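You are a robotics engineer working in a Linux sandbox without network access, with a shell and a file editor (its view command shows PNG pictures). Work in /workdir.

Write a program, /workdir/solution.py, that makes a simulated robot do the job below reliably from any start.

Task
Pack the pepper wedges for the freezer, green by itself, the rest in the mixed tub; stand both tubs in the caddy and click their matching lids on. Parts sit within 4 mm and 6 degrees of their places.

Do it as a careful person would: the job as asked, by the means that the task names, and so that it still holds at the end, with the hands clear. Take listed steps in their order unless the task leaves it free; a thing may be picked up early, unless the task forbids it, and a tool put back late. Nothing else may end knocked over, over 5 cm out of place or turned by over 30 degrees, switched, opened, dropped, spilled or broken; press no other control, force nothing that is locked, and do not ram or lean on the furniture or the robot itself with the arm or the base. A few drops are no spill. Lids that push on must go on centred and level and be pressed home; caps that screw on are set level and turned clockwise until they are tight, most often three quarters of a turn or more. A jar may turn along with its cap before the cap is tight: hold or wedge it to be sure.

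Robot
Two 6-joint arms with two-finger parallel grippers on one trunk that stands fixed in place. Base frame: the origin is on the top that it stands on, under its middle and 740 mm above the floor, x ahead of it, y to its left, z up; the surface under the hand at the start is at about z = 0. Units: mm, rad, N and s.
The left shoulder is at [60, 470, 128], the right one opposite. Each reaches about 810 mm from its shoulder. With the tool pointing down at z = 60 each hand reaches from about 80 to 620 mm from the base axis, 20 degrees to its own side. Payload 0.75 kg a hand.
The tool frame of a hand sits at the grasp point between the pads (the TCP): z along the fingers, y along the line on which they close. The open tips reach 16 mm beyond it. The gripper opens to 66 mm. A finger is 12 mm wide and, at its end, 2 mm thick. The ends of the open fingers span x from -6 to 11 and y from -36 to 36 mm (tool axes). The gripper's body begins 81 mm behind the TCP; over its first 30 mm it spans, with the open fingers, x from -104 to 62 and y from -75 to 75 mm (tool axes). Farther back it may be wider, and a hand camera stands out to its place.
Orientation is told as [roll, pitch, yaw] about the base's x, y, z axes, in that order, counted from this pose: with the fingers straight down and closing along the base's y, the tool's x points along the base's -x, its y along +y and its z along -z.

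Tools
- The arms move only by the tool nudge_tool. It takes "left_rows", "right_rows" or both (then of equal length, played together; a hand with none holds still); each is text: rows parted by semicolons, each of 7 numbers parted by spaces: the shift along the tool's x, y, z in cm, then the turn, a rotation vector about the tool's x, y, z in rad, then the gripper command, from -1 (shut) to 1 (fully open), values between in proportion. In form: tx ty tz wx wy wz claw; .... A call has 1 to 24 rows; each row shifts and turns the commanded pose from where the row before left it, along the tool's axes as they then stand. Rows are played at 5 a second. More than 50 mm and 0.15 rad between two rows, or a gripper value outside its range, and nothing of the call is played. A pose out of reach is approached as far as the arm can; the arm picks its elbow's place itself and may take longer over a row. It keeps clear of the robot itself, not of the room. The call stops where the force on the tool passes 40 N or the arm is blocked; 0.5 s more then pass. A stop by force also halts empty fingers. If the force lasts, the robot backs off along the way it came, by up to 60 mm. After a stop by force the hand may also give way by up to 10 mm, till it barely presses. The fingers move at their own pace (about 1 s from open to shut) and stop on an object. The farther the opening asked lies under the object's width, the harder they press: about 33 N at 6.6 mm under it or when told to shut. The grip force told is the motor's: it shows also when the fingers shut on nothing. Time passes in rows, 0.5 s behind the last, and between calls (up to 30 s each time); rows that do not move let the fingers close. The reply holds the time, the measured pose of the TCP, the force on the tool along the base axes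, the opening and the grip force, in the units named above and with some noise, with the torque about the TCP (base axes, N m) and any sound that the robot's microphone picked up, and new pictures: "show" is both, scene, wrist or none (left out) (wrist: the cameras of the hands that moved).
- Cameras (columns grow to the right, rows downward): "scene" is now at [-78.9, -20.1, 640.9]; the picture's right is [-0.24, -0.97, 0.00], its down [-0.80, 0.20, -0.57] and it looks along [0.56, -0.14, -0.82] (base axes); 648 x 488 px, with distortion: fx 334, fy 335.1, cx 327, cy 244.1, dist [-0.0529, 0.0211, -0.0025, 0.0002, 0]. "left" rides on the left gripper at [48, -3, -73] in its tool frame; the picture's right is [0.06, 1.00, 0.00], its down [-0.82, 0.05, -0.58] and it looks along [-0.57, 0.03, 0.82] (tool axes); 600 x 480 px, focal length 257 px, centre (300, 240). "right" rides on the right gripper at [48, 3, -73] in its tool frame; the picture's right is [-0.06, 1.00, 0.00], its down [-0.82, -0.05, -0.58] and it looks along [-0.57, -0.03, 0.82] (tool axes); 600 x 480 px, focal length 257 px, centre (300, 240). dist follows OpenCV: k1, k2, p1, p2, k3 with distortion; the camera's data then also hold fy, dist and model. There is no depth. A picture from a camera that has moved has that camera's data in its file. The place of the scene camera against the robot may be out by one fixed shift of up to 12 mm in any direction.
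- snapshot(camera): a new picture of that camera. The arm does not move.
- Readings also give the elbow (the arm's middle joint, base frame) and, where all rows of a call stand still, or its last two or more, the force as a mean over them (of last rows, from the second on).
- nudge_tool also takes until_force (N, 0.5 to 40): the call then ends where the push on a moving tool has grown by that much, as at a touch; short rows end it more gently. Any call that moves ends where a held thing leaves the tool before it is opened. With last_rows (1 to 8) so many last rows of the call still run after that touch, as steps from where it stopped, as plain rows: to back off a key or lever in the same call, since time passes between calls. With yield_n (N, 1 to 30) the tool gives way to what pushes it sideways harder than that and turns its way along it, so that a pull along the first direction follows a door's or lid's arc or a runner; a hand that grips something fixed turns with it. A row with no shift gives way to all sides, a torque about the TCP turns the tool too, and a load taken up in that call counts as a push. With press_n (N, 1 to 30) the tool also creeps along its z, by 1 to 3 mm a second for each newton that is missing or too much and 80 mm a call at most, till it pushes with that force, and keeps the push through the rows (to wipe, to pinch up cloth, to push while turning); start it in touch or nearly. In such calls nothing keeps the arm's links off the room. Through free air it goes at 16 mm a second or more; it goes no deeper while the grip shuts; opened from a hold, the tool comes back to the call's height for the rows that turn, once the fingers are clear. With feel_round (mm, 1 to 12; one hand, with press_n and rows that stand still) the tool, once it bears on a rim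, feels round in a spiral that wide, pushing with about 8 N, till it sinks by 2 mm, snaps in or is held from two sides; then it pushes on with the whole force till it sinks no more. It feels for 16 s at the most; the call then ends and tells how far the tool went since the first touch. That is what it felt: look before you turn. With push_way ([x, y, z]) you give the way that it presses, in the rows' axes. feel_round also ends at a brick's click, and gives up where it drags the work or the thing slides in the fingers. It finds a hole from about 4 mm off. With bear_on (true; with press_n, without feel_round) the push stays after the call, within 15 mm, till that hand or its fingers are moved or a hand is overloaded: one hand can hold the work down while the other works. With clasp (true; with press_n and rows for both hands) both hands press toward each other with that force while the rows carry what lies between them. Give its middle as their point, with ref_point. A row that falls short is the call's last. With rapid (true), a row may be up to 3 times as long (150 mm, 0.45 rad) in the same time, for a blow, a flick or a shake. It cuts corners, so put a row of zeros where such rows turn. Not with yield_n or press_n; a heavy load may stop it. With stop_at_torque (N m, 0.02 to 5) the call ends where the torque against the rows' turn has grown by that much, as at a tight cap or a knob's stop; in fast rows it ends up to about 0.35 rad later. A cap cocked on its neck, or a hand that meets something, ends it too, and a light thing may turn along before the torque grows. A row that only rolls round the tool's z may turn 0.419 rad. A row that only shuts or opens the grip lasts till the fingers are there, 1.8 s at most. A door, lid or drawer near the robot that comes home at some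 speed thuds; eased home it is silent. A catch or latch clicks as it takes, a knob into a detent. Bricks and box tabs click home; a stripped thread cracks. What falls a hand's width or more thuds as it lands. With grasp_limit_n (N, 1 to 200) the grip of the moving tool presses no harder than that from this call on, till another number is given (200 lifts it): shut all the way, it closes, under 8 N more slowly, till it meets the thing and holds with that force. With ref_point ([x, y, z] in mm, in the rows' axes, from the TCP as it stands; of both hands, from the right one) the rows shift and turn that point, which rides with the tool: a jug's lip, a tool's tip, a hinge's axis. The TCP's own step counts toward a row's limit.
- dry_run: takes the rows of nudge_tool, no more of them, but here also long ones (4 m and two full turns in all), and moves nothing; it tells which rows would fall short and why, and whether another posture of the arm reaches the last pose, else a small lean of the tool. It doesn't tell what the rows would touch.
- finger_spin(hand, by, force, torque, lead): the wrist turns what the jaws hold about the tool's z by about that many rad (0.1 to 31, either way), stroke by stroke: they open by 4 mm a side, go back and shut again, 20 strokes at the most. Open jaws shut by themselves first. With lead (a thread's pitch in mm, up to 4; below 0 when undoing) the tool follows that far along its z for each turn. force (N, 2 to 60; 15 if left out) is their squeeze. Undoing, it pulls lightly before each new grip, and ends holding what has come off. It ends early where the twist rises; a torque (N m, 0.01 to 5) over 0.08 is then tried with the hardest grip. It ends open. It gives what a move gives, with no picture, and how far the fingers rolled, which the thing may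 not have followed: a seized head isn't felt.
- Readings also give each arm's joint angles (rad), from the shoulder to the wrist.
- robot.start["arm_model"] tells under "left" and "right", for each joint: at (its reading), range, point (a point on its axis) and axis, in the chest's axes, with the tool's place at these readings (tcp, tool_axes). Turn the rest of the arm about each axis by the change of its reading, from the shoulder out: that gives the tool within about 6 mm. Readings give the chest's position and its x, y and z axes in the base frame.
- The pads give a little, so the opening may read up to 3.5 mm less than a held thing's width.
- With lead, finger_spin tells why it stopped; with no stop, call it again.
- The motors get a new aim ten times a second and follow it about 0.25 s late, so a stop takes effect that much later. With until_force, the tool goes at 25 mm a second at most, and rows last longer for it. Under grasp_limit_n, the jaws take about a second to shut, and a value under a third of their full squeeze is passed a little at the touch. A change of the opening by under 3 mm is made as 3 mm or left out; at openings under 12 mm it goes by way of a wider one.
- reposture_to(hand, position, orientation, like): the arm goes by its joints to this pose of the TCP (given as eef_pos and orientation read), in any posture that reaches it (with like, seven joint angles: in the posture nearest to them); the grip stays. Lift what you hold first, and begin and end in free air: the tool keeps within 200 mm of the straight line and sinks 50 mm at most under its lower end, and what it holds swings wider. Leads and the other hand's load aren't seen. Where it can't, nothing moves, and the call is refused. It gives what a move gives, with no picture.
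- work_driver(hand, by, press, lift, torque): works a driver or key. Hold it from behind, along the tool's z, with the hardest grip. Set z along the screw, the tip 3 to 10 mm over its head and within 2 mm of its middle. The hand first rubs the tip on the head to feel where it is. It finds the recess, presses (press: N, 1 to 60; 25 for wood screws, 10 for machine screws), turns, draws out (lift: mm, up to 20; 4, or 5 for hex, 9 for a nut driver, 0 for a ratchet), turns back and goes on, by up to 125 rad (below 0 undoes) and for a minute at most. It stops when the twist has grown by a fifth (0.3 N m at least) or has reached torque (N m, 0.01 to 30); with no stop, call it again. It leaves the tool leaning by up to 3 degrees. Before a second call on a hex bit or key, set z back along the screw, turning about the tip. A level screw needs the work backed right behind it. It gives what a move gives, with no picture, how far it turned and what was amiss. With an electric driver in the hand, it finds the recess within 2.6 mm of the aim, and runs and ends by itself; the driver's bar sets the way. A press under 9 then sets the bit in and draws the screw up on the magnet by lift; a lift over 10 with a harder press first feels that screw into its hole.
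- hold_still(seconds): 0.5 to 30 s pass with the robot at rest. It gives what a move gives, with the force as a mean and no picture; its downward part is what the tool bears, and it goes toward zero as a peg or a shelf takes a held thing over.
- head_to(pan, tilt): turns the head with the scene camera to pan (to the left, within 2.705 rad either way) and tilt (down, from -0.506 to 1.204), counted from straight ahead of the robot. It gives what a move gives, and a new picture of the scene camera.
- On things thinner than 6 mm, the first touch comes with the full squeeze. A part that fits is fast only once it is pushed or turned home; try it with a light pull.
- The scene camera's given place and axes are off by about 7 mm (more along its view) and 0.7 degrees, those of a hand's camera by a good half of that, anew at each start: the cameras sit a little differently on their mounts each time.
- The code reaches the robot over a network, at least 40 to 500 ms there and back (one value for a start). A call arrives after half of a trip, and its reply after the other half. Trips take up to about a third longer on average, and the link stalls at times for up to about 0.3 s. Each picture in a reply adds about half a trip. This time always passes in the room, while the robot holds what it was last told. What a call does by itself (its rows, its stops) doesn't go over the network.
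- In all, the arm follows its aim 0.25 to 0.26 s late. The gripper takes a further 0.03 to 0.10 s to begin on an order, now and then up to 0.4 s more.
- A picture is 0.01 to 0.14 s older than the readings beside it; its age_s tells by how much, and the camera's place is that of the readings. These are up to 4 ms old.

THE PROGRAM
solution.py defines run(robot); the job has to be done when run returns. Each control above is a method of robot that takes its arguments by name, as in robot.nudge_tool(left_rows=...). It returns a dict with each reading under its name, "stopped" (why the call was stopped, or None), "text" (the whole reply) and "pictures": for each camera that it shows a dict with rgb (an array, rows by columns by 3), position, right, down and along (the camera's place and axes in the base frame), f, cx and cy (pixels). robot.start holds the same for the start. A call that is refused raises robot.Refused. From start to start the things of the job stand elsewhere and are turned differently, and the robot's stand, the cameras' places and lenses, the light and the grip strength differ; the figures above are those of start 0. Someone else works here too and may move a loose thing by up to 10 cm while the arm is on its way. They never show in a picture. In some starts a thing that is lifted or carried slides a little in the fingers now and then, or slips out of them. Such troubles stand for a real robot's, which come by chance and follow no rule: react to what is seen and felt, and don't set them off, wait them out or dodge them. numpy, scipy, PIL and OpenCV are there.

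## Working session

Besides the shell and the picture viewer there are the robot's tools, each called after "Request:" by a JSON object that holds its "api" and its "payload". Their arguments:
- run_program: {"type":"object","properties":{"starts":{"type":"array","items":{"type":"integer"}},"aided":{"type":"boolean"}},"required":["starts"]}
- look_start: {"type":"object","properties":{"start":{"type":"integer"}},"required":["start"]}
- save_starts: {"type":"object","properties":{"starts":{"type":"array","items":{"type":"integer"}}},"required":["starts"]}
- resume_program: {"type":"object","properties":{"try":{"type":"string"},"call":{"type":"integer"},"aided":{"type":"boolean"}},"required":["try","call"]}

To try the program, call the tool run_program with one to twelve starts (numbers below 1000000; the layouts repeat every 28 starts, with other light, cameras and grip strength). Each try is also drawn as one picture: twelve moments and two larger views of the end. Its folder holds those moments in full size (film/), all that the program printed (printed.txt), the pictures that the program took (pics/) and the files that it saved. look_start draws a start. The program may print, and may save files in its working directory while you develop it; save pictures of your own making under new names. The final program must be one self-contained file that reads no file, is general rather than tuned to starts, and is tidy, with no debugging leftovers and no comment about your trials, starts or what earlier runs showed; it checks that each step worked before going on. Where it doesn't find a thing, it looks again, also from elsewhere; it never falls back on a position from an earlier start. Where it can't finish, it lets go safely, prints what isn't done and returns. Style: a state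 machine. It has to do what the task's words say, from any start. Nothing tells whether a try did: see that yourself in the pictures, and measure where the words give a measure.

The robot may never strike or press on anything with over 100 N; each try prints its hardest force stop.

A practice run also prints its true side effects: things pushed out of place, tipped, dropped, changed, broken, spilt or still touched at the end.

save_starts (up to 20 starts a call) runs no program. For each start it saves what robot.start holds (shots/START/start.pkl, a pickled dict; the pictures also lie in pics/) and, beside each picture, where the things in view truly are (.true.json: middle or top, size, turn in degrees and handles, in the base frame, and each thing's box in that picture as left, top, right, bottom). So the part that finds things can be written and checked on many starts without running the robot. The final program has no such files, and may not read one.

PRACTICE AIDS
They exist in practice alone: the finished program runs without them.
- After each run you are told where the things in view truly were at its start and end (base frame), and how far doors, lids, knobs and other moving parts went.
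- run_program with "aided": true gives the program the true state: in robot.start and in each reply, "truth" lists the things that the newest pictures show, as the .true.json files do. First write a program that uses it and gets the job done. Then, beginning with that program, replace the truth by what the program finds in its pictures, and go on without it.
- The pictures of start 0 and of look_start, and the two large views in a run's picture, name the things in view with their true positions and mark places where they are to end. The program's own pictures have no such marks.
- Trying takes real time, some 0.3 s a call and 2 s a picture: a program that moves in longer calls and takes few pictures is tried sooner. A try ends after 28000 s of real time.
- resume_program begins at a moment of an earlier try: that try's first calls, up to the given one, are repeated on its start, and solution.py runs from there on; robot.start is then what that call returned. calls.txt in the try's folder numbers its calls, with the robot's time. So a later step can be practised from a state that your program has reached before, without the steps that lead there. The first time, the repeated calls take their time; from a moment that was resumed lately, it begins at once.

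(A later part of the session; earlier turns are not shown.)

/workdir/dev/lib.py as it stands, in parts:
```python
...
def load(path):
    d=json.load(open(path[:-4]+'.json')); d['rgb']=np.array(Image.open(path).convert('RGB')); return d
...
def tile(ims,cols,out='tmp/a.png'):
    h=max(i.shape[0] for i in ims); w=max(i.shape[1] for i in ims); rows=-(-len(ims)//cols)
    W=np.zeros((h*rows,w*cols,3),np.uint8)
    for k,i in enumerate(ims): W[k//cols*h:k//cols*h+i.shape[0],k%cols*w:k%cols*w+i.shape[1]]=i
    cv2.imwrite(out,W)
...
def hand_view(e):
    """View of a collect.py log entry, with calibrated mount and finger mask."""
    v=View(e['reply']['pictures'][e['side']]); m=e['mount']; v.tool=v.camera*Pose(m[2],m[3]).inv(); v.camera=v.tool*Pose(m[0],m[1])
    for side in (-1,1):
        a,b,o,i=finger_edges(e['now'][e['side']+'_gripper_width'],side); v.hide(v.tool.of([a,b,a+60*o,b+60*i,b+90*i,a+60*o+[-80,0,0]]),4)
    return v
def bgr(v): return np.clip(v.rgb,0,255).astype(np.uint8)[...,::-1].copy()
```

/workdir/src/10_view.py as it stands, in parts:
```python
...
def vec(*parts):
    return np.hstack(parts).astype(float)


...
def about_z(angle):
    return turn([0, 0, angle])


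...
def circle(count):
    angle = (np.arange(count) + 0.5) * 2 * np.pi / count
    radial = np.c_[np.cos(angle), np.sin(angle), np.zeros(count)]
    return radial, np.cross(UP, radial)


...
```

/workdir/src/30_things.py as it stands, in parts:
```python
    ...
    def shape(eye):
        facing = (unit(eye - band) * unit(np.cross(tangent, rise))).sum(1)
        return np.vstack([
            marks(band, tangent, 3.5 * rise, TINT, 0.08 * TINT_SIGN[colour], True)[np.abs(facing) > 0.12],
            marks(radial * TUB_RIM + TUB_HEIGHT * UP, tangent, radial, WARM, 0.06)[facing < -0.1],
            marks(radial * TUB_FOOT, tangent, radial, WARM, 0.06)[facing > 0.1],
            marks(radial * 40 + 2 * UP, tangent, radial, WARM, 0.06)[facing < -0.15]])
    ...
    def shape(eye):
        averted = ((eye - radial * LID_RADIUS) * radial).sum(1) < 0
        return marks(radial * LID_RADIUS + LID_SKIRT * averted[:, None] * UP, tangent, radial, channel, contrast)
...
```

```bash
cd /workdir && cat dev/lib.py dev/collect.py dev/t_scene.py dev/sheet.py; cat shots/0/pics/*scene*.true.json | head -c 5000; ls shots/0 shots/0/pics runs/010_start19 runs/010_start19/*
```

```text
import glob, json, pickle, sys, os
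sys.path.insert(0,'/workdir/dev')
from PIL import Image
for _f in sorted(glob.glob('/workdir/src/[0-9]*.py')): exec(compile(open(_f).read(),_f,'exec'))
np.set_printoptions(linewidth=200,suppress=True,precision=2)
def load(path):
    d=json.load(open(path[:-4]+'.json')); d['rgb']=np.array(Image.open(path).convert('RGB')); return d
def draw(view,items,scale=2,crop=None,text=''):
    im=cv2.resize(np.clip(view.rgb,0,255).astype(np.uint8)[...,::-1],None,fx=scale,fy=scale,interpolation=cv2.INTER_CUBIC).copy()
    for pose,shape in items:
        rows=shape(pose.inv().of(view.camera.p)); e,a,w,s=find_edges(view,pose,rows,2)
        px=view.project(pose.of(rows[:,:3]))
        for p,q,ww,ss in zip(px,e,w,s):
            col=(255,0,0) if not ss else (0,255,0) if ww>0 and norm(p-q)<1 else (0,0,255)
            cv2.circle(im,tuple(np.round((p+.5)*scale-.5).astype(int)),1,col,-1)
    if crop is not None: im=im[int(crop[1]*scale):int(crop[3]*scale),int(crop[0]*scale):int(crop[2]*scale)].copy()
    cv2.putText(im,text,(3,12),0,.45,(0,255,255)); return im
def tile(ims,cols,out='tmp/a.png'):
    h=max(i.shape[0] for i in ims); w=max(i.shape[1] for i in ims); rows=-(-len(ims)//cols)
    W=np.zeros((h*rows,w*cols,3),np.uint8)
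    for k,i in enumerate(ims): W[k//cols*h:k//cols*h+i.shape[0],k%cols*w:k%cols*w+i.shape[1]]=i
    cv2.imwrite(out,W)
def bundle(obs,make,g0,slack,iters=6,reach=3):
    """obs: list of [view,pose]; make(g)->shape; fits shape numbers g with the poses."""
    from scipy.optimize import least_squares
    g=np.array(g0,float)
    for it in range(iters):
        E=[]
        for o in obs:
            o[1]=fit_outline(o[0],make(g),o[1],slack,(reach+2,reach,reach)).pose
            eye=o[1].inv().of(o[0].camera.p); rows=make(g)(eye); E.append((eye,)+find_edges(o[0],o[1],rows,reach if it<iters-2 else 2))
        def res(x):
            out=[]
            for k,(o,(eye,e,a,w,s)) in enumerate(zip(obs,E)):
                d=x[len(g)+6*k:len(g)+6*k+6]; P=Pose(o[1].p+d[:3],turn(d[3:]/100)@o[1].R)
                rows=make(x[:len(g)],g)(eye)
                out.append(((o[0].project(P.of(rows[:,:3]))-e)*a).sum(1)*np.sqrt(w)); out.append(d*.02)
            return np.concatenate(out+[(x[:len(g)]-g0)*.1])
        r=least_squares(res,np.r_[g,np.zeros(6*len(obs))],loss='cauchy',f_scale=.5,max_nfev=12)
        g=r.x[:len(g)].copy()
        for k,o in enumerate(obs):
            d=r.x[len(g)+6*k:len(g)+6*k+6]; o[1]=Pose(o[1].p+d[:3],turn(d[3:]/100)@o[1].R)
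        print(g,'rms',np.sqrt(np.mean(np.minimum(r.fun**2,1))).round(3))
    return g
def hand_view(e):
    """View of a collect.py log entry, with calibrated mount and finger mask."""
    v=View(e['reply']['pictures'][e['side']]); m=e['mount']; v.tool=v.camera*Pose(m[2],m[3]).inv(); v.camera=v.tool*Pose(m[0],m[1])
    for side in (-1,1):
        a,b,o,i=finger_edges(e['now'][e['side']+'_gripper_width'],side); v.hide(v.tool.of([a,b,a+60*o,b+60*i,b+90*i,a+60*o+[-80,0,0]]),4)
    return v
def bgr(v): return np.clip(v.rgb,0,255).astype(np.uint8)[...,::-1].copy()

import pickle
def run(robot):
    link=Link(robot); A={s:Arm(link,s) for s in('left','right')}; log=[]; T={}
    for a in robot.start['truth']: T.setdefault(a['name'],[]).append(a)
    def park(a): 
        p=vec(280,np.sign(a.shoulder[1])*490,260); a.follow([Pose(vec(a.pose.p[:2],max(a.pose.p[2],200)),hand_axes(a.outward(a.pose.p))),Pose(p,hand_axes(0))])
    def note(tag,a,r,extra=None): log.append(dict(tag=tag,side=a and a.side,reply=r,now={k:v for k,v in link.now.items() if k!='pictures'},mount=a and (a.mount.p,a.mount.R,a.given_mount.p,a.given_mount.R,a.mount_merit),extra=extra))
    for a in A.values(): park(a)
    r=link.call('head_to',pan=-0.2,tilt=0.95); note('scene',None,r); truth=r['truth']
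    foot=min([t['centre'][0] for t in truth+robot.start['truth'] if t['name']=='leaflet' and t['centre'][1]<0]+[640])-96
    E=[]
    def visit(a,c,zs,tag,t):
        yaw=a.outward(c)
        if c[0]>foot-110: yaw=np.sign(yaw)*2.2
        for k,z in enumerate(zs):
            g=a.within_reach(Pose(vec(c[:2],z),hand_axes(yaw)))
            if k==0: a.follow([a.within_reach(Pose(vec(a.pose.p[:2],130),a.pose.R)),a.within_reach(Pose(vec(c[:2],130),hand_axes(yaw))),g])
            else: a.follow([g])
            E.append(a.miss(g)); a.settle(g,3)
            note(tag,a,link.call('snapshot',camera=a.side),(t,z))
    for side in A:
        a=A[side]; a.grip(46)
        for t in truth:
            c=vec(t['centre'])
            if 'wedge' in t['name'] and (side=='right')==(apart(c,A['right'].shoulder)<570): visit(a,c,[105,60],'wedge',t)
        if side=='left': park(a)
    a=A['right']; a.grip(66)
    for t in truth:
        c=vec(t['centre'])
        if t['name'].endswith('pepper tub'): visit(a,c,[125],'tub',t)
        if t['name']=='tub lid': visit(a,c,[85],'lid',t)
        if 'caddy' in t['name']: visit(a,c,[130],'caddy',t)
    print('mount',[round(a.mount_merit,2) for a in A.values()],'first miss',np.round(np.percentile(E,[50,90,100]),1))
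    pickle.dump(log,open('log.pkl','wb'))
from lib import *
import time
t0=time.time()
for s in range(28):
    T=json.load(open(f'shots/{s}/pics/000_scene.true.json'))['things']; v=View(load(f'shots/{s}/pics/000_scene.png')); o=f'{s:2d} '
    def rep(f,name):
        if f is None: return ' NONE       '
        e=min(apart(f.pose.p,a['centre']) for a in T if name in a['name']); return ' %3.0f/%.2f%s  '%(e,f.merit,'!' if e>25 else ' ')
    Ls=find_leaflets(v); lf=([a for a in T if a['name']=='leaflet']+[dict(centre=[96,0],yaw=-90)])[0]
    o+=' '.join('(%.0f %.0f %.0f)'%(L.p[0]-lf['centre'][0]+96,L.p[1]-lf['centre'][1],np.degrees(L.yaw)-90-lf['yaw']) if L.p[1]<100 else '[%.0f %.0f %.0f]'%(*L.p[:2],np.degrees(L.yaw)) for L in Ls).ljust(32)
    for L in Ls: v.hide(L.of(LEAFLET_CORNERS),1)
    o+=rep(find_board(v),'board')+rep(find_caddy(v),'caddy')+'|'+rep(find_tub(v,GREEN),'green pepper tub')+rep(find_tub(v,MIXED),'mixed pepper tub')+'|'+rep(find_lid(v,GREEN),'lid')+rep(find_lid(v,MIXED),'lid')
    print(o)
print((time.time()-t0)/28)
import sys
from PIL import Image, ImageDraw
def sheet(files,out,cols=3,scale=1.0,crop=None):
    ims=[Image.open(f).convert('RGB') for f in files]
    if crop: ims=[i.crop(crop) for i in ims]
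    w=int(max(i.width for i in ims)*scale); h=int(max(i.height for i in ims)*scale)
    rows=(len(ims)+cols-1)//cols
    W=Image.new('RGB',(w*cols,h*rows))
    for k,(i,f) in enumerate(zip(ims,files)):
        j=i.resize((int(i.width*scale),int(i.height*scale)),Image.LANCZOS)
        ImageDraw.Draw(j).text((3,j.height-12),f.split('/')[-1][:-4],fill=(255,255,0))
        W.paste(j,((k%cols)*w,(k//cols)*h))
    W.save(out)
if __name__=='__main__':
    out,cols,scale,crop=sys.argv[1:5]
    sheet(sys.argv[5:],out,int(cols),float(scale),None if crop=='-' else tuple(map(int,crop.split(','))))
{"time_s": 0.0, "things": [{"name": "freezer caddy", "centre": [166.0, -111.0, 11.0], "size": [226.0, 112.0, 22.0], "yaw": 180.0, "tilt": 0, "foot_top_z": [0.0, 22.0], "box": [306, 267, 383, 378]}, {"name": "green pepper tub", "centre": [156.0, -266.0, 27.0], "size": [98.0, 98.0, 54.0], "yaw": 61.0, "tilt": 0, "foot_top_z": [0.0, 54.0], "box": [395, 272, 448, 326]}, {"name": "mixed pepper tub", "centre": [327.0, -264.0, 27.0], "size": [98.0, 98.0, 54.0], "yaw": -104.0, "tilt": 0, "foot_top_z": [0.0, 54.0], "box": [368, 209, 413, 255]}, {"name": "green pepper wedge", "centre": [204.0, 3.0, 12.0], "size": [34.0, 15.0, 26.0], "yaw": -147.0, "tilt": 90, "foot_top_z": [-1.0, 26.0], "box": [273, 301, 291, 321]}, {"name": "green pepper wedge", "centre": [309.0, 240.0, 8.0], "size": [34.0, 15.0, 26.0], "yaw": -129.0, "tilt": 90, "foot_top_z": [0.0, 15.0], "box": [155, 283, 174, 298]}, {"name": "green pepper wedge", "centre": [392.0, 49.0, 18.0], "size": [34.0, 15.0, 26.0], "yaw": -97.0, "tilt": 90, "foot_top_z": [10.0, 25.0], "box": [241, 233, 256, 245]}, {"name": "red pepper wedge", "centre": [156.0, 138.0, 8.0], "size": [34.0, 15.0, 26.0], "yaw": 143.0, "tilt": 90, "foot_top_z": [0.0, 15.0], "box":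 [207, 342, 227, 363]}, {"name": "orange pepper wedge", "centre": [254.0, 31.0, 18.0], "size": [34.0, 15.0, 27.0], "yaw": -43.0, "tilt": 90, "foot_top_z": [10.0, 25.0], "box": [255, 283, 272, 300]}, {"name": "yellow pepper wedge", "centre": [401.0, 95.0, 18.0], "size": [34.0, 15.0, 26.0], "yaw": 5.0, "tilt": 90, "foot_top_z": [10.0, 25.0], "box": [220, 234, 233, 248]}, {"name": "tub lid", "centre": [437.0, -400.0, 13.0], "size": [106.0, 106.0, 26.0], "yaw": -174.0, "tilt": 0, "foot_top_z": [0.0, 26.0], "handles": [[437.0, -400.0, 18.0]], "box": [401, 179, 444, 212]}, {"name": "tub lid", "centre": [235.0, -458.0, 13.0], "size": [106.0, 106.0, 26.0], "yaw": -26.0, "tilt": 0, "foot_top_z": [0.0, 26.0], "handles": [[235.0, -458.0, 18.0]], "box": [457, 235, 505, 276]}, {"name": "small white chopping board", "centre": [313.0, 80.0, 5.0], "size": [160.0, 240.0, 10.0], "yaw": -78.0, "tilt": 0, "foot_top_z": [0.0, 10.0], "box": [191, 224, 292, 337]}, {"name": "leaflet", "centre": [572.0, -102.0, 133.0], "size": [420.0, 193.0, 265.0], "yaw": -92.0, "tilt": 0, "foot_top_z": [0.0, 265.0], "box": [204, 64, 385, 218]}, {"name": "rice ball", "centre": [393.0, 329.0, 23.0], "size": [34.0, 34.0, 36.0], "yaw": 50.0, "tilt": 0, "foot_top_z": [5.0, 41.0], "box": [110, 254, 129, 270]}, {"name": "rice ball", "centre": [323.0, 339.0, 23.0], "size": [34.0, 34.0, 36.0], "yaw": -20.0, "tilt": 0, "foot_top_z": [5.0, 41.0], "box": [101, 282, 121, 300]}, {"name": "rice ball", "centre": [253.0, 329.0, 23.0], "size": [34.0, 34.0, 36.0], "yaw": -90.0, "tilt": 0, "foot_top_z": [5.0, 41.0], "box": [101, 312, 123, 331]}]}runs/010_start19/calls.txt
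runs/010_start19/film.png
runs/010_start19/log.pkl
runs/010_start19/printed.txt
runs/010_start19/solution.py

runs/010_start19:
calls.txt
film
film.png
log.pkl
pics
printed.txt
solution.py

runs/010_start19/film:
00_0s.png
01_11s.png
02_12s.png
03_24s.png
04_29s.png
05_40s.png
06_48s.png
07_61s.png
08_69s.png
09_83s.png
10_89s.png
11_96s.png

runs/010_start19/pics:
000_left.json
000_left.png
000_right.json
000_right.png
000_scene.json
000_scene.png
006_scene.json
006_scene.png
013_left.json
013_left.png
017_left.json
017_left.png
022_left.json
022_left.png
024_left.json
024_left.png
028_left.json
028_left.png
032_left.json
032_left.png
037_left.json
037_left.png
039_left.json
039_left.png
049_right.json
049_right.png
051_right.json
051_right.png
056_right.json
056_right.png
058_right.json
058_right.png
063_right.json
063_right.png
065_right.json
065_right.png
068_right.json
068_right.png
075_right.json
075_right.png
079_right.json
079_right.png

shots/0:
pics
start.pkl

shots/0/pics:
000_left.json
000_left.png
000_left.true.json
000_right.json
000_right.png
000_right.true.json
000_scene.json
000_scene.png
000_scene.true.json
```

View /workdir/start0/pics/000_scene.png

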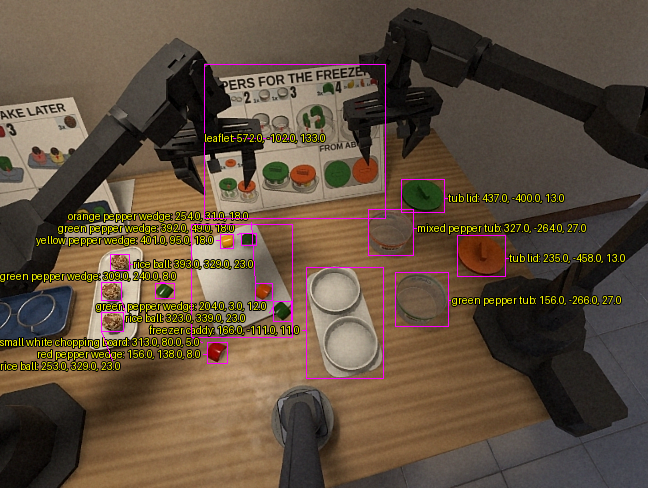

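```bash
cd /workdir && cat > dev/layouts.py <<'EOF'
from lib import *
def top(T,s,k=0.33):
    im=np.full((int(760*k),int(1200*k),3),255,np.uint8)
    P=lambda p:(int((520-p[1])*k),int((700-p[0])*k))
    def poly(c,size,yaw,col):
        pts=[vec(c[:2],0)+about_z(np.radians(yaw))@[a*size[0]/2,b*size[1]/2,0] for a,b in((1,1),(1,-1),(-1,-1),(-1,1))]
        cv2.polylines(im,[np.array([P(p) for p in pts])],True,col,1)
    cv2.circle(im,P((0,0)),int(50*k),(0,0,0),1); cv2.circle(im,P((60,-470)),int(105*k),(0,0,0),1); cv2.circle(im,P((60,470)),int(105*k),(0,0,0),1)
    cv2.circle(im,P((60,-470)),int(570*k),(200,200,255),1); cv2.circle(im,P((60,470)),int(570*k),(255,200,200),1)
    for t in T:
        n,c=t['name'],t['centre']
        if 'wedge' in n: cv2.circle(im,P(c),int(15*k),(0,160,0) if 'green' in n else (0,100,255),-1)
        elif n.endswith('pepper tub'): cv2.circle(im,P(c),int(49*k),(0,160,0) if 'green' in n else (0,100,255),1)
        elif n=='tub lid': cv2.circle(im,P(c),int(53*k),(150,0,150),2)
        elif 'rice' in n: cv2.circle(im,P(c),int(17*k),(120,120,120),1)
        else: poly(c,t['size'],t['yaw'],(90,90,90))
    cv2.putText(im,str(s),(3,12),0,.45,(0,0,0)); cv2.rectangle(im,(0,0),im.shape[1::-1],(0,0,0)); return im
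if __name__=='__main__':
    tile([top(json.load(open(f'shots/{s}/pics/000_scene.true.json'))['things'],s) for s in range(28)],5)
EOF
python3 dev/layouts.py
```

```text
(no output)
```

View /workdir/tmp/a.png

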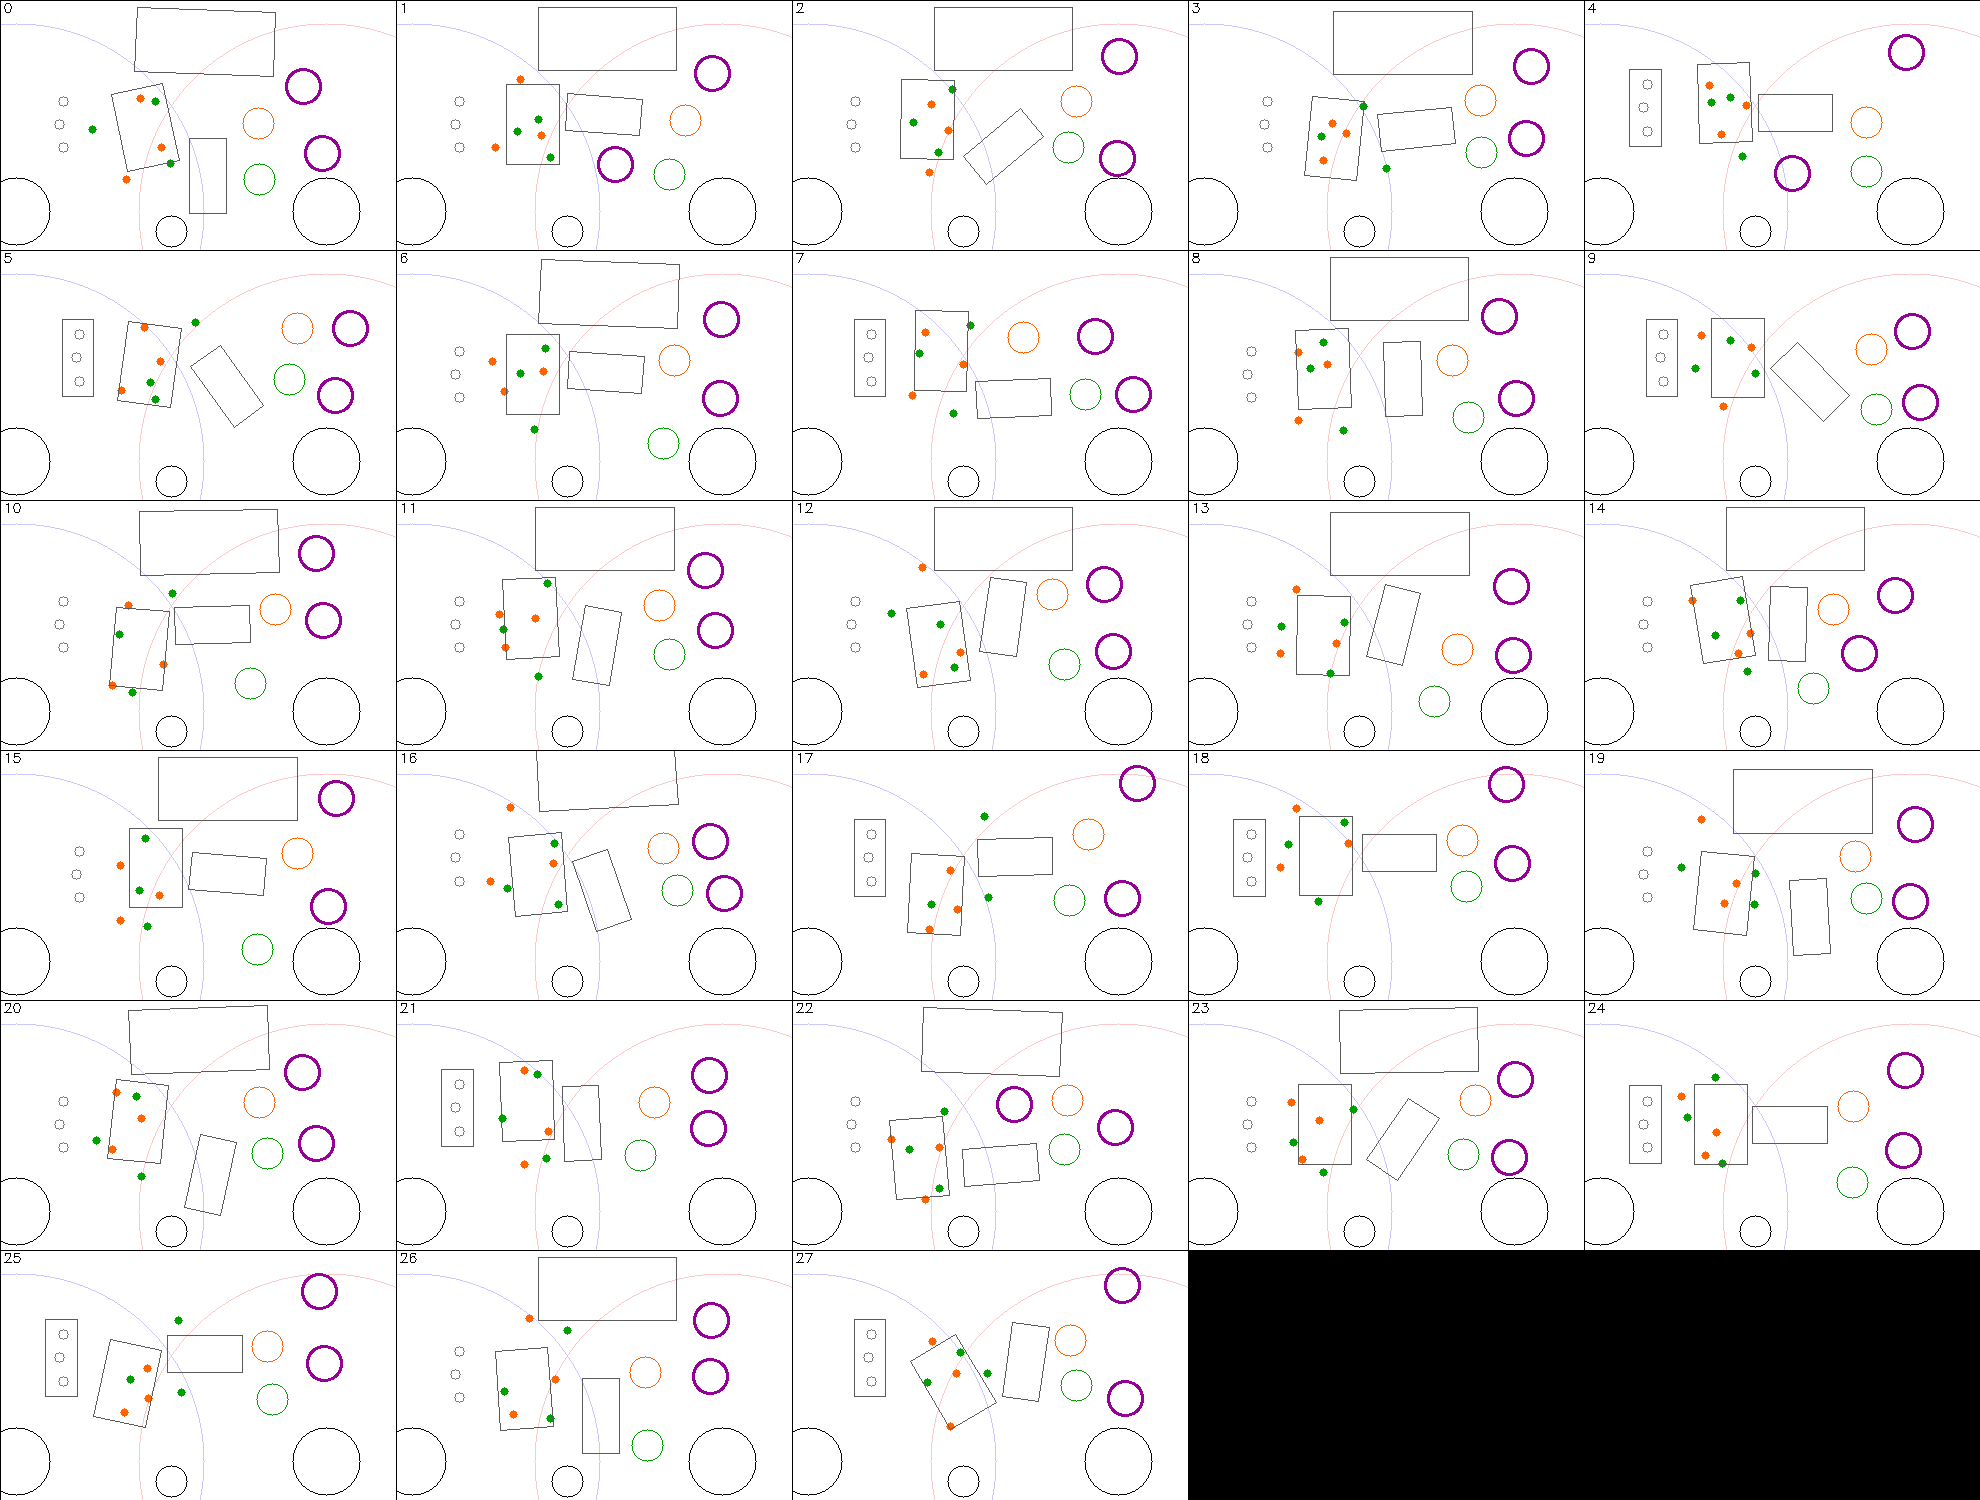

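```bash
cd /workdir && cat > dev/t.py <<'EOF'
from lib import *
log=pickle.load(open('runs/010_start26/log.pkl','rb'))
ims=[]
for e in log[1:]:
    print(e['tag'],e['side'],e['extra'][1],e['extra'][0]['name'],e['extra'][0]['centre'],e['now'][e['side']+'_gripper_width'])
for k in (1,2,5,6,13,14,15,16,17):
    if k<len(log):
        v=hand_view(log[k]); im=bgr(v); im[v.clear==0]=im[v.clear==0]//2+np.array([60,0,0],np.uint8); ims.append(im)
tile(ims,3)
EOF
python3 dev/t.py
```

```text
wedge left 105 green pepper wedge [272.0, 192.0, 18.0] 46.0
wedge left 60 green pepper wedge [272.0, 192.0, 18.0] 46.0
wedge left 105 green pepper wedge [455.0, 0.0, 8.0] 46.0
wedge left 60 green pepper wedge [455.0, 0.0, 8.0] 46.0
wedge left 105 red pepper wedge [202.0, 163.0, 23.0] 46.0
wedge left 60 red pepper wedge [202.0, 163.0, 23.0] 46.0
wedge left 105 yellow pepper wedge [491.0, 116.0, 8.0] 46.0
wedge left 60 yellow pepper wedge [491.0, 116.0, 8.0] 46.0
wedge right 105 green pepper wedge [188.0, 53.0, 18.0] 46.0
wedge right 60 green pepper wedge [188.0, 53.0, 18.0] 46.0
wedge right 105 orange pepper wedge [308.0, 36.0, 11.0] 46.0
wedge right 60 orange pepper wedge [308.0, 36.0, 11.0] 46.0
caddy right 130 freezer caddy [197.0, -100.0, 11.0] 66.0
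tub right 125 green pepper tub [107.0, -242.0, 27.0] 66.0
tub right 125 mixed pepper tub [329.0, -237.0, 27.0] 66.0
lid right 85 tub lid [485.0, -437.0, 13.0] 66.0
lid right 85 tub lid [316.0, -433.0, 13.0] 66.0
```

View /workdir/tmp/a.png

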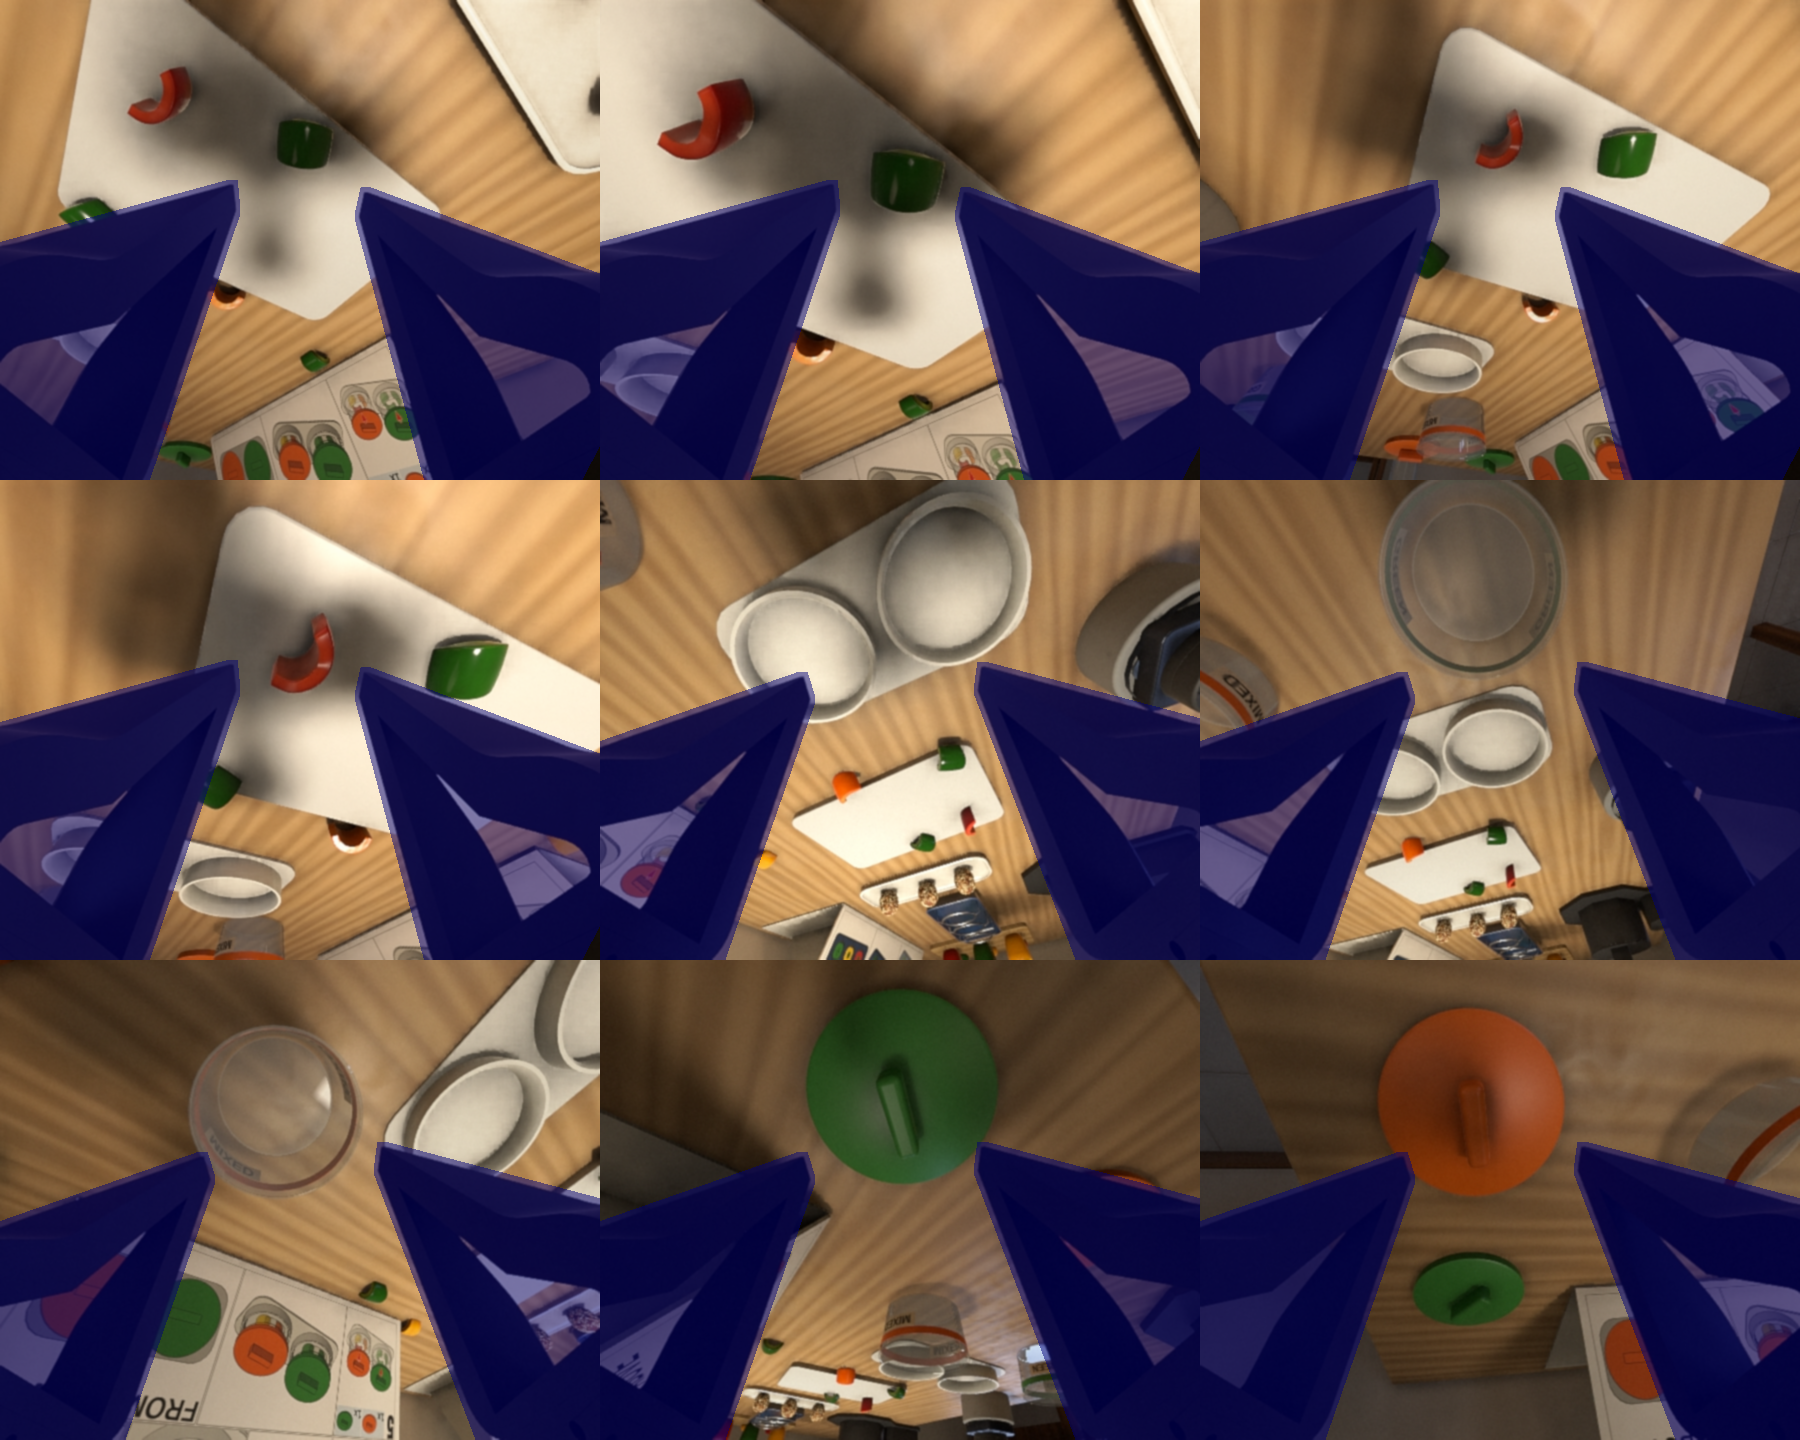

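```bash
cd /workdir && cat dev/base2.py | head -80; tail -60 runs/008_start0/solution.py; cat runs/008_start0/printed.txt | cut -c1-260 | tail -50
```

```text
import numpy as np
from scipy.spatial.transform import Rotation as Rot
IDX=[0,1,3,4,5,6]
class Kin:
    def __init__(s,start,h):
        m=start['arm_model'][h]; s.c=np.array(start['chest position'],float)
        s.at=np.array(m['at'])[IDX]; s.pt=np.array(m['point'])[IDX]+s.c; s.ax=np.array(m['axis'])[IDX]
        s.ax/=np.linalg.norm(s.ax,axis=1)[:,None]
        s.tcp=np.array(m['tcp'])+s.c; s.R=Rot.from_matrix(np.array(m['tool_axes']).T).as_matrix()
    def fk(s,q):
        R=np.eye(3); t=np.zeros(3); A=[];P=[]
        for a,p,d in zip(s.ax,s.pt,q-s.at):
            A.append(R@a); P.append(R@p+t)
            Rj=Rot.from_rotvec(a*d).as_matrix()
            t=t+R@(p-Rj@p); R=R@Rj
        p=R@s.tcp+t; A=np.array(A); P=np.array(P)
        return p,R@s.R,np.vstack([np.cross(A,p-P).T,A.T])
    def ik(s,p,R,q):
        q=q.copy()
        for i in range(20):
            p1,R1,J=s.fk(q); e=np.r_[p-p1,Rot.from_matrix(R@R1.T).as_rotvec()]
            q+=np.linalg.solve(J,e)
            if np.abs(e).max()<1e-6:break
        return q
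import numpy as np, pickle, time
from scipy.spatial.transform import Rotation as Rot
R0=np.diag([-1.,1,-1])
def rpy2R(o): return Rot.from_euler('xyz',o).as_matrix()@R0
def down(yaw,tilt=0,tdir=0):
    ax=np.array([np.sin(tdir),-np.cos(tdir),0])
    return Rot.from_rotvec(ax*tilt).as_matrix()@Rot.from_euler('z',yaw).as_matrix()@R0
class X:
    def __init__(s,robot):
        s.r=robot; s.last=robot.start; s.log=[("start",robot.start,None,None)]; s.grip={'left':1.,'right':1.}
    def pose(s,h): return np.array(s.last[h+'_eef_pos'],float),rpy2R(s.last[h+'_orientation'])
    def call(s,tag,name,**kw):
        r=getattr(s.r,name)(**kw); s.log.append((tag,r,name,kw))
        if 'left_eef_pos' in r: s.last=r
        return r
    def rows(s,h,p,R,step=40,rstep=0.13,nmin=1):
        p0,Ra=s.pose(h); rv=Rot.from_matrix(Ra.T@R).as_rotvec(); d=np.array(p,float)-p0
        n=max(nmin,int(np.ceil(np.linalg.norm(d)/step)),int(np.ceil(np.linalg.norm(rv)/rstep)))
        out=[]
        for i in range(n):
            Ri=Ra@Rot.from_rotvec(rv*i/n).as_matrix()
            out.append(list(Ri.T@d/n/10)+list(rv/n)+[s.grip[h]])
        return out
    def play(s,h,rows,tag='',**kw):
        for i in range(0,len(rows),24):
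            txt='; '.join(' '.join('%.4f'%v for v in r) for r in rows[i:i+24])
            r=s.call(tag,'nudge_tool',**{h+'_rows':txt},**kw)
        return r
    def go(s,h,p,R,tag='',step=40,**kw):
        r=s.play(h,s.rows(h,p,R,step),tag,**kw)
        p1,R1=s.pose(h)
        print(tag,h,'t',r['t'],'tgt',np.round(p),'err',np.round(p1-p,1),np.round(np.degrees(Rot.from_matrix(R1@R.T).as_rotvec()),1),'F',r[h+'_force'],'w',r[h+'_gripper_width'],r['stopped'])
        return r
    def snap(s,c,tag=''):
        return s.call(tag,'snapshot',camera=c)
    def save(s,n='log.pkl'):
        pickle.dump(s.log,open(n,'wb'))
def things(r,name):
    t=r['truth']
    return [a for a in t if name in a['name']]
DB=np.array([3.5,17,9,3.5,5,4.5])/1000
class Y(X):
    def __init__(s,robot):
        X.__init__(s,robot); s.K={h:Kin(robot.start,h) for h in('left','right')}; s.lag={h:np.zeros(6) for h in s.K}
    def q(s,h):
        p,R=s.pose(h); return s.K[h].ik(p,R,np.array(s.last[h+'_joint angles'])[IDX])
    def step(s,h,p,R,tag='',step=40,pad=0,**kw):
        K=s.K[h]; q=s.q(h); lag=s.lag[h]; p=np.array(p,float)
        pc,Rc,_=K.fk(q+lag)
        p0,Ra=s.pose(h); rv=Rot.from_matrix(Ra.T@R).as_rotvec()
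        n=max(1,int(np.ceil(np.linalg.norm(p-p0)/step)),int(np.ceil(np.linalg.norm(rv)/0.1)))
        rows=[]; qp=q; l=lag.copy()
        for i in range(1,n+1):
            qi=K.ik(p0+(p-p0)*i/n,Ra@Rot.from_rotvec(rv*i/n).as_matrix(),qp)
            w=np.clip(np.abs(qi-qp)/0.003,0,1); l=l*(1-w)+w*np.sign(qi-qp)*DB; qp=qi
            pn,Rn,_=K.fk(qi+l); d=Rc.T@(pn-pc); r=Rot.from_matrix(Rc.T@Rn).as_rotvec()
DB=np.array([3.5,17,9,3.5,5,4.5])/1000
class Y(X):
    def __init__(s,robot):
        X.__init__(s,robot); s.K={h:Kin(robot.start,h) for h in('left','right')}; s.lag={h:np.zeros(6) for h in s.K}
    def q(s,h):
        p,R=s.pose(h); return s.K[h].ik(p,R,np.array(s.last[h+'_joint angles'])[IDX])
    def step(s,h,p,R,tag='',step=40,pad=0,**kw):
        K=s.K[h]; q=s.q(h); lag=s.lag[h]; p=np.array(p,float)
        pc,Rc,_=K.fk(q+lag)
        p0,Ra=s.pose(h); rv=Rot.from_matrix(Ra.T@R).as_rotvec()
        n=max(1,int(np.ceil(np.linalg.norm(p-p0)/step)),int(np.ceil(np.linalg.norm(rv)/0.1)))
        rows=[]; qp=q; l=lag.copy()
        for i in range(1,n+1):
            qi=K.ik(p0+(p-p0)*i/n,Ra@Rot.from_rotvec(rv*i/n).as_matrix(),qp)
            w=np.clip(np.abs(qi-qp)/0.003,0,1); l=l*(1-w)+w*np.sign(qi-qp)*DB; qp=qi
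            pn,Rn,_=K.fk(qi+l); d=Rc.T@(pn-pc); r=Rot.from_matrix(Rc.T@Rn).as_rotvec()
            m=max(1,int(np.ceil(np.linalg.norm(d)/49)),int(np.ceil(np.linalg.norm(r)/0.148)))
            for k in range(m): rows.append(list(Rot.from_rotvec(-r*k/m).apply(d)/m/10)+list(r/m)+[s.grip[h]])
            pc,Rc=pn,Rn
        rows+=[[0]*6+[s.grip[h]]]*pad
        r=s.play(h,rows,tag,**kw); q1=s.q(h)
        s.lag[h]=np.clip(qp+l-q1,-DB,DB)
        return r
    def go(s,h,p,R,tag='',step=40,tol=1.5,n=4,**kw):
        es=[]
        for i in range(n):
            r=s.step(h,p,R,tag,step,**kw); p1,R1=s.pose(h); e=np.linalg.norm(p1-p); a=np.degrees(Rot.from_matrix(R1@R.T).magnitude())
            es.append('%.1f/%.1f'%(e,a))
            if r['stopped'] or (e<tol and a<tol*.6): break
        print(tag,h,'t',r['t'],'tgt',np.round(p),es,'F',r[h+'_force'],'w',r[h+'_gripper_width'],r['stopped'])
        return r
    def jaw(s,h,w,tag='',**kw):
        s.grip[h]=w/33-1; r=s.play(h,[[0]*6+[s.grip[h]]]*2,tag,**kw)
        print(tag,'jaw',r[h+'_gripper_width'],r[h+'_gripper_force'],r['stopped']); return r
def truth(r,n): return [a for a in r['truth'] if n in a['name']]
def show(r,n):
    for a in truth(r,n): print('   ',a['name'],a['centre'],a['yaw'],a['tilt'],a['foot_top_z'])
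def one(r,n,near=None):
    t=truth(r,n)
    if near is not None: t.sort(key=lambda a:np.linalg.norm(np.array(a['centre'][:2])-near[:2]))
    return t[0]
def cen(a): return np.array(a['centre'],float)
def run(robot):
    import builtins
    x=Y(robot); x.grip['right']=-1; R=down(0); P=builtins.print
    globals()['print']=lambda *a:None
    x.go('left',[230,90,110],down(-np.pi/2,np.radians(35),-np.pi/2),'side',n=2)
    def state():
        r=x.snap('left'); t=cen(one(r,'mixed')); l=one(r,'tub lid',t); return t,cen(l),l['tilt'],cen(one(r,'caddy'))
    t,l,_,_=state(); off=(x.pose('right')[0]-l); P('off',off)
    for mode,d in [(0,(2,0)),(0,(0,-2)),(0,(-3,0)),(0,(0,3.5)),(0,(4,-3)),(1,(2,2)),(1,(-3,0)),(1,(0,-4.5)),(1,(5,3))]:
        p=np.r_[t[:2]+d+off[:2],100]
        x.go('right',p+[0,0,8],R,n=2); x.go('right',p,R,tol=1,n=3)
        t,l,tl,c=state(); P(mode,d,'hover',l-t,tl,'tub',t)
        kw=dict(press_n=4) if mode==0 else dict(press_n=5,feel_round=6)
        r=x.play('right',[[0]*6+[-1]]*12,'press',**kw)
        t,l,tl,c=state(); P('      ->',l-t,tl,'tub',t,'caddy',c,r['right_eef_pos'],r['t'],r['stopped'],r.get('heard'),r['text'].split('\n')[-1][:300] if mode else '')
        if r.get('heard'): break
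        x.lag['right']=np.zeros(6); x.go('right',x.pose('right')[0]+[0,0,22],R,n=1); t,l,tl,c=state()
    x.save()
off [ 1.4 -2.8 18.7]
0 (2, 0) hover [ 1.  1. 49.] 1 tub [ 224. -110.   31.]
      -> [ 3.  6. 42.] 2 tub [ 224. -110.   31.] caddy [ 166. -111.   11.] [227.9, -107.6, 91.6] 78.2 None None 
0 (0, -2) hover [ 0. -1. 51.] 1 tub [ 223. -111.   31.]
      -> [ 0.  1. 36.] 1 tub [ 225. -109.   31.] caddy [ 167. -111.   11.] [225.9, -112.0, 85.4] 86.2 None None 
0 (-3, 0) hover [-4.  0. 48.] 1 tub [ 224. -109.   31.]
      -> [-4.  5. 39.] 1 tub [ 225. -109.   31.] caddy [ 167. -111.   11.] [222.0, -107.7, 88.9] 94.2 None None 
0 (0, 3.5) hover [-1.  3. 49.] 2 tub [ 224. -110.   31.]
      -> [-1.  3. 38.] 2 tub [ 225. -110.   31.] caddy [ 167. -111.   11.] [224.6, -109.9, 87.6] 102.2 None None 
0 (4, -3) hover [ 4. -2. 49.] 2 tub [ 224. -110.   31.]
      -> [ 5. -2. 39.] 0 tub [ 224. -109.   32.] caddy [ 167. -111.   11.] [230.7, -114.1, 89.6] 109.4 None None 
1 (2, 2) hover [ 2.  3. 50.] 1 tub [ 223. -111.   31.]
      -> [ 4.  8. 39.] 2 tub [ 217. -114.   31.] caddy [ 162. -110.   11.] [222.4, -110.0, 88.2] 133.7 None None head pan, tilt: [-0.244, 0.962]
1 (-3, 0) hover [-3.  0. 50.] 3 tub [ 216. -115.   31.]
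      -> [ 1.  1. 35.] 1 tub [ 223. -111.   31.] caddy [ 163. -108.   11.] [225.0, -113.9, 83.6] 151.1 stopped in row 12 (right hand): it sank and bears again, or is held from two sides; the commanded pose is now the measured one None stopped in row 12 (right 
1 (0, -4.5) hover [ 1. -3. 51.] 2 tub [ 223. -111.   31.]
      -> [-1.  0. 35.] 0 tub [ 221. -113.   31.] caddy [ 166. -109.   11.] [221.8, -116.2, 82.9] 175.0 None None head pan, tilt: [-0.244, 0.962]
1 (5, 3) hover [ 5.  4. 52.] 1 tub [ 218. -113.   31.]
      -> [ 5.  5. 38.] 4 tub [ 210. -115.   31.] caddy [ 155. -110.   11.] [216.6, -113.6, 85.8] 196.7 None None head pan, tilt: [-0.244, 0.962]
```

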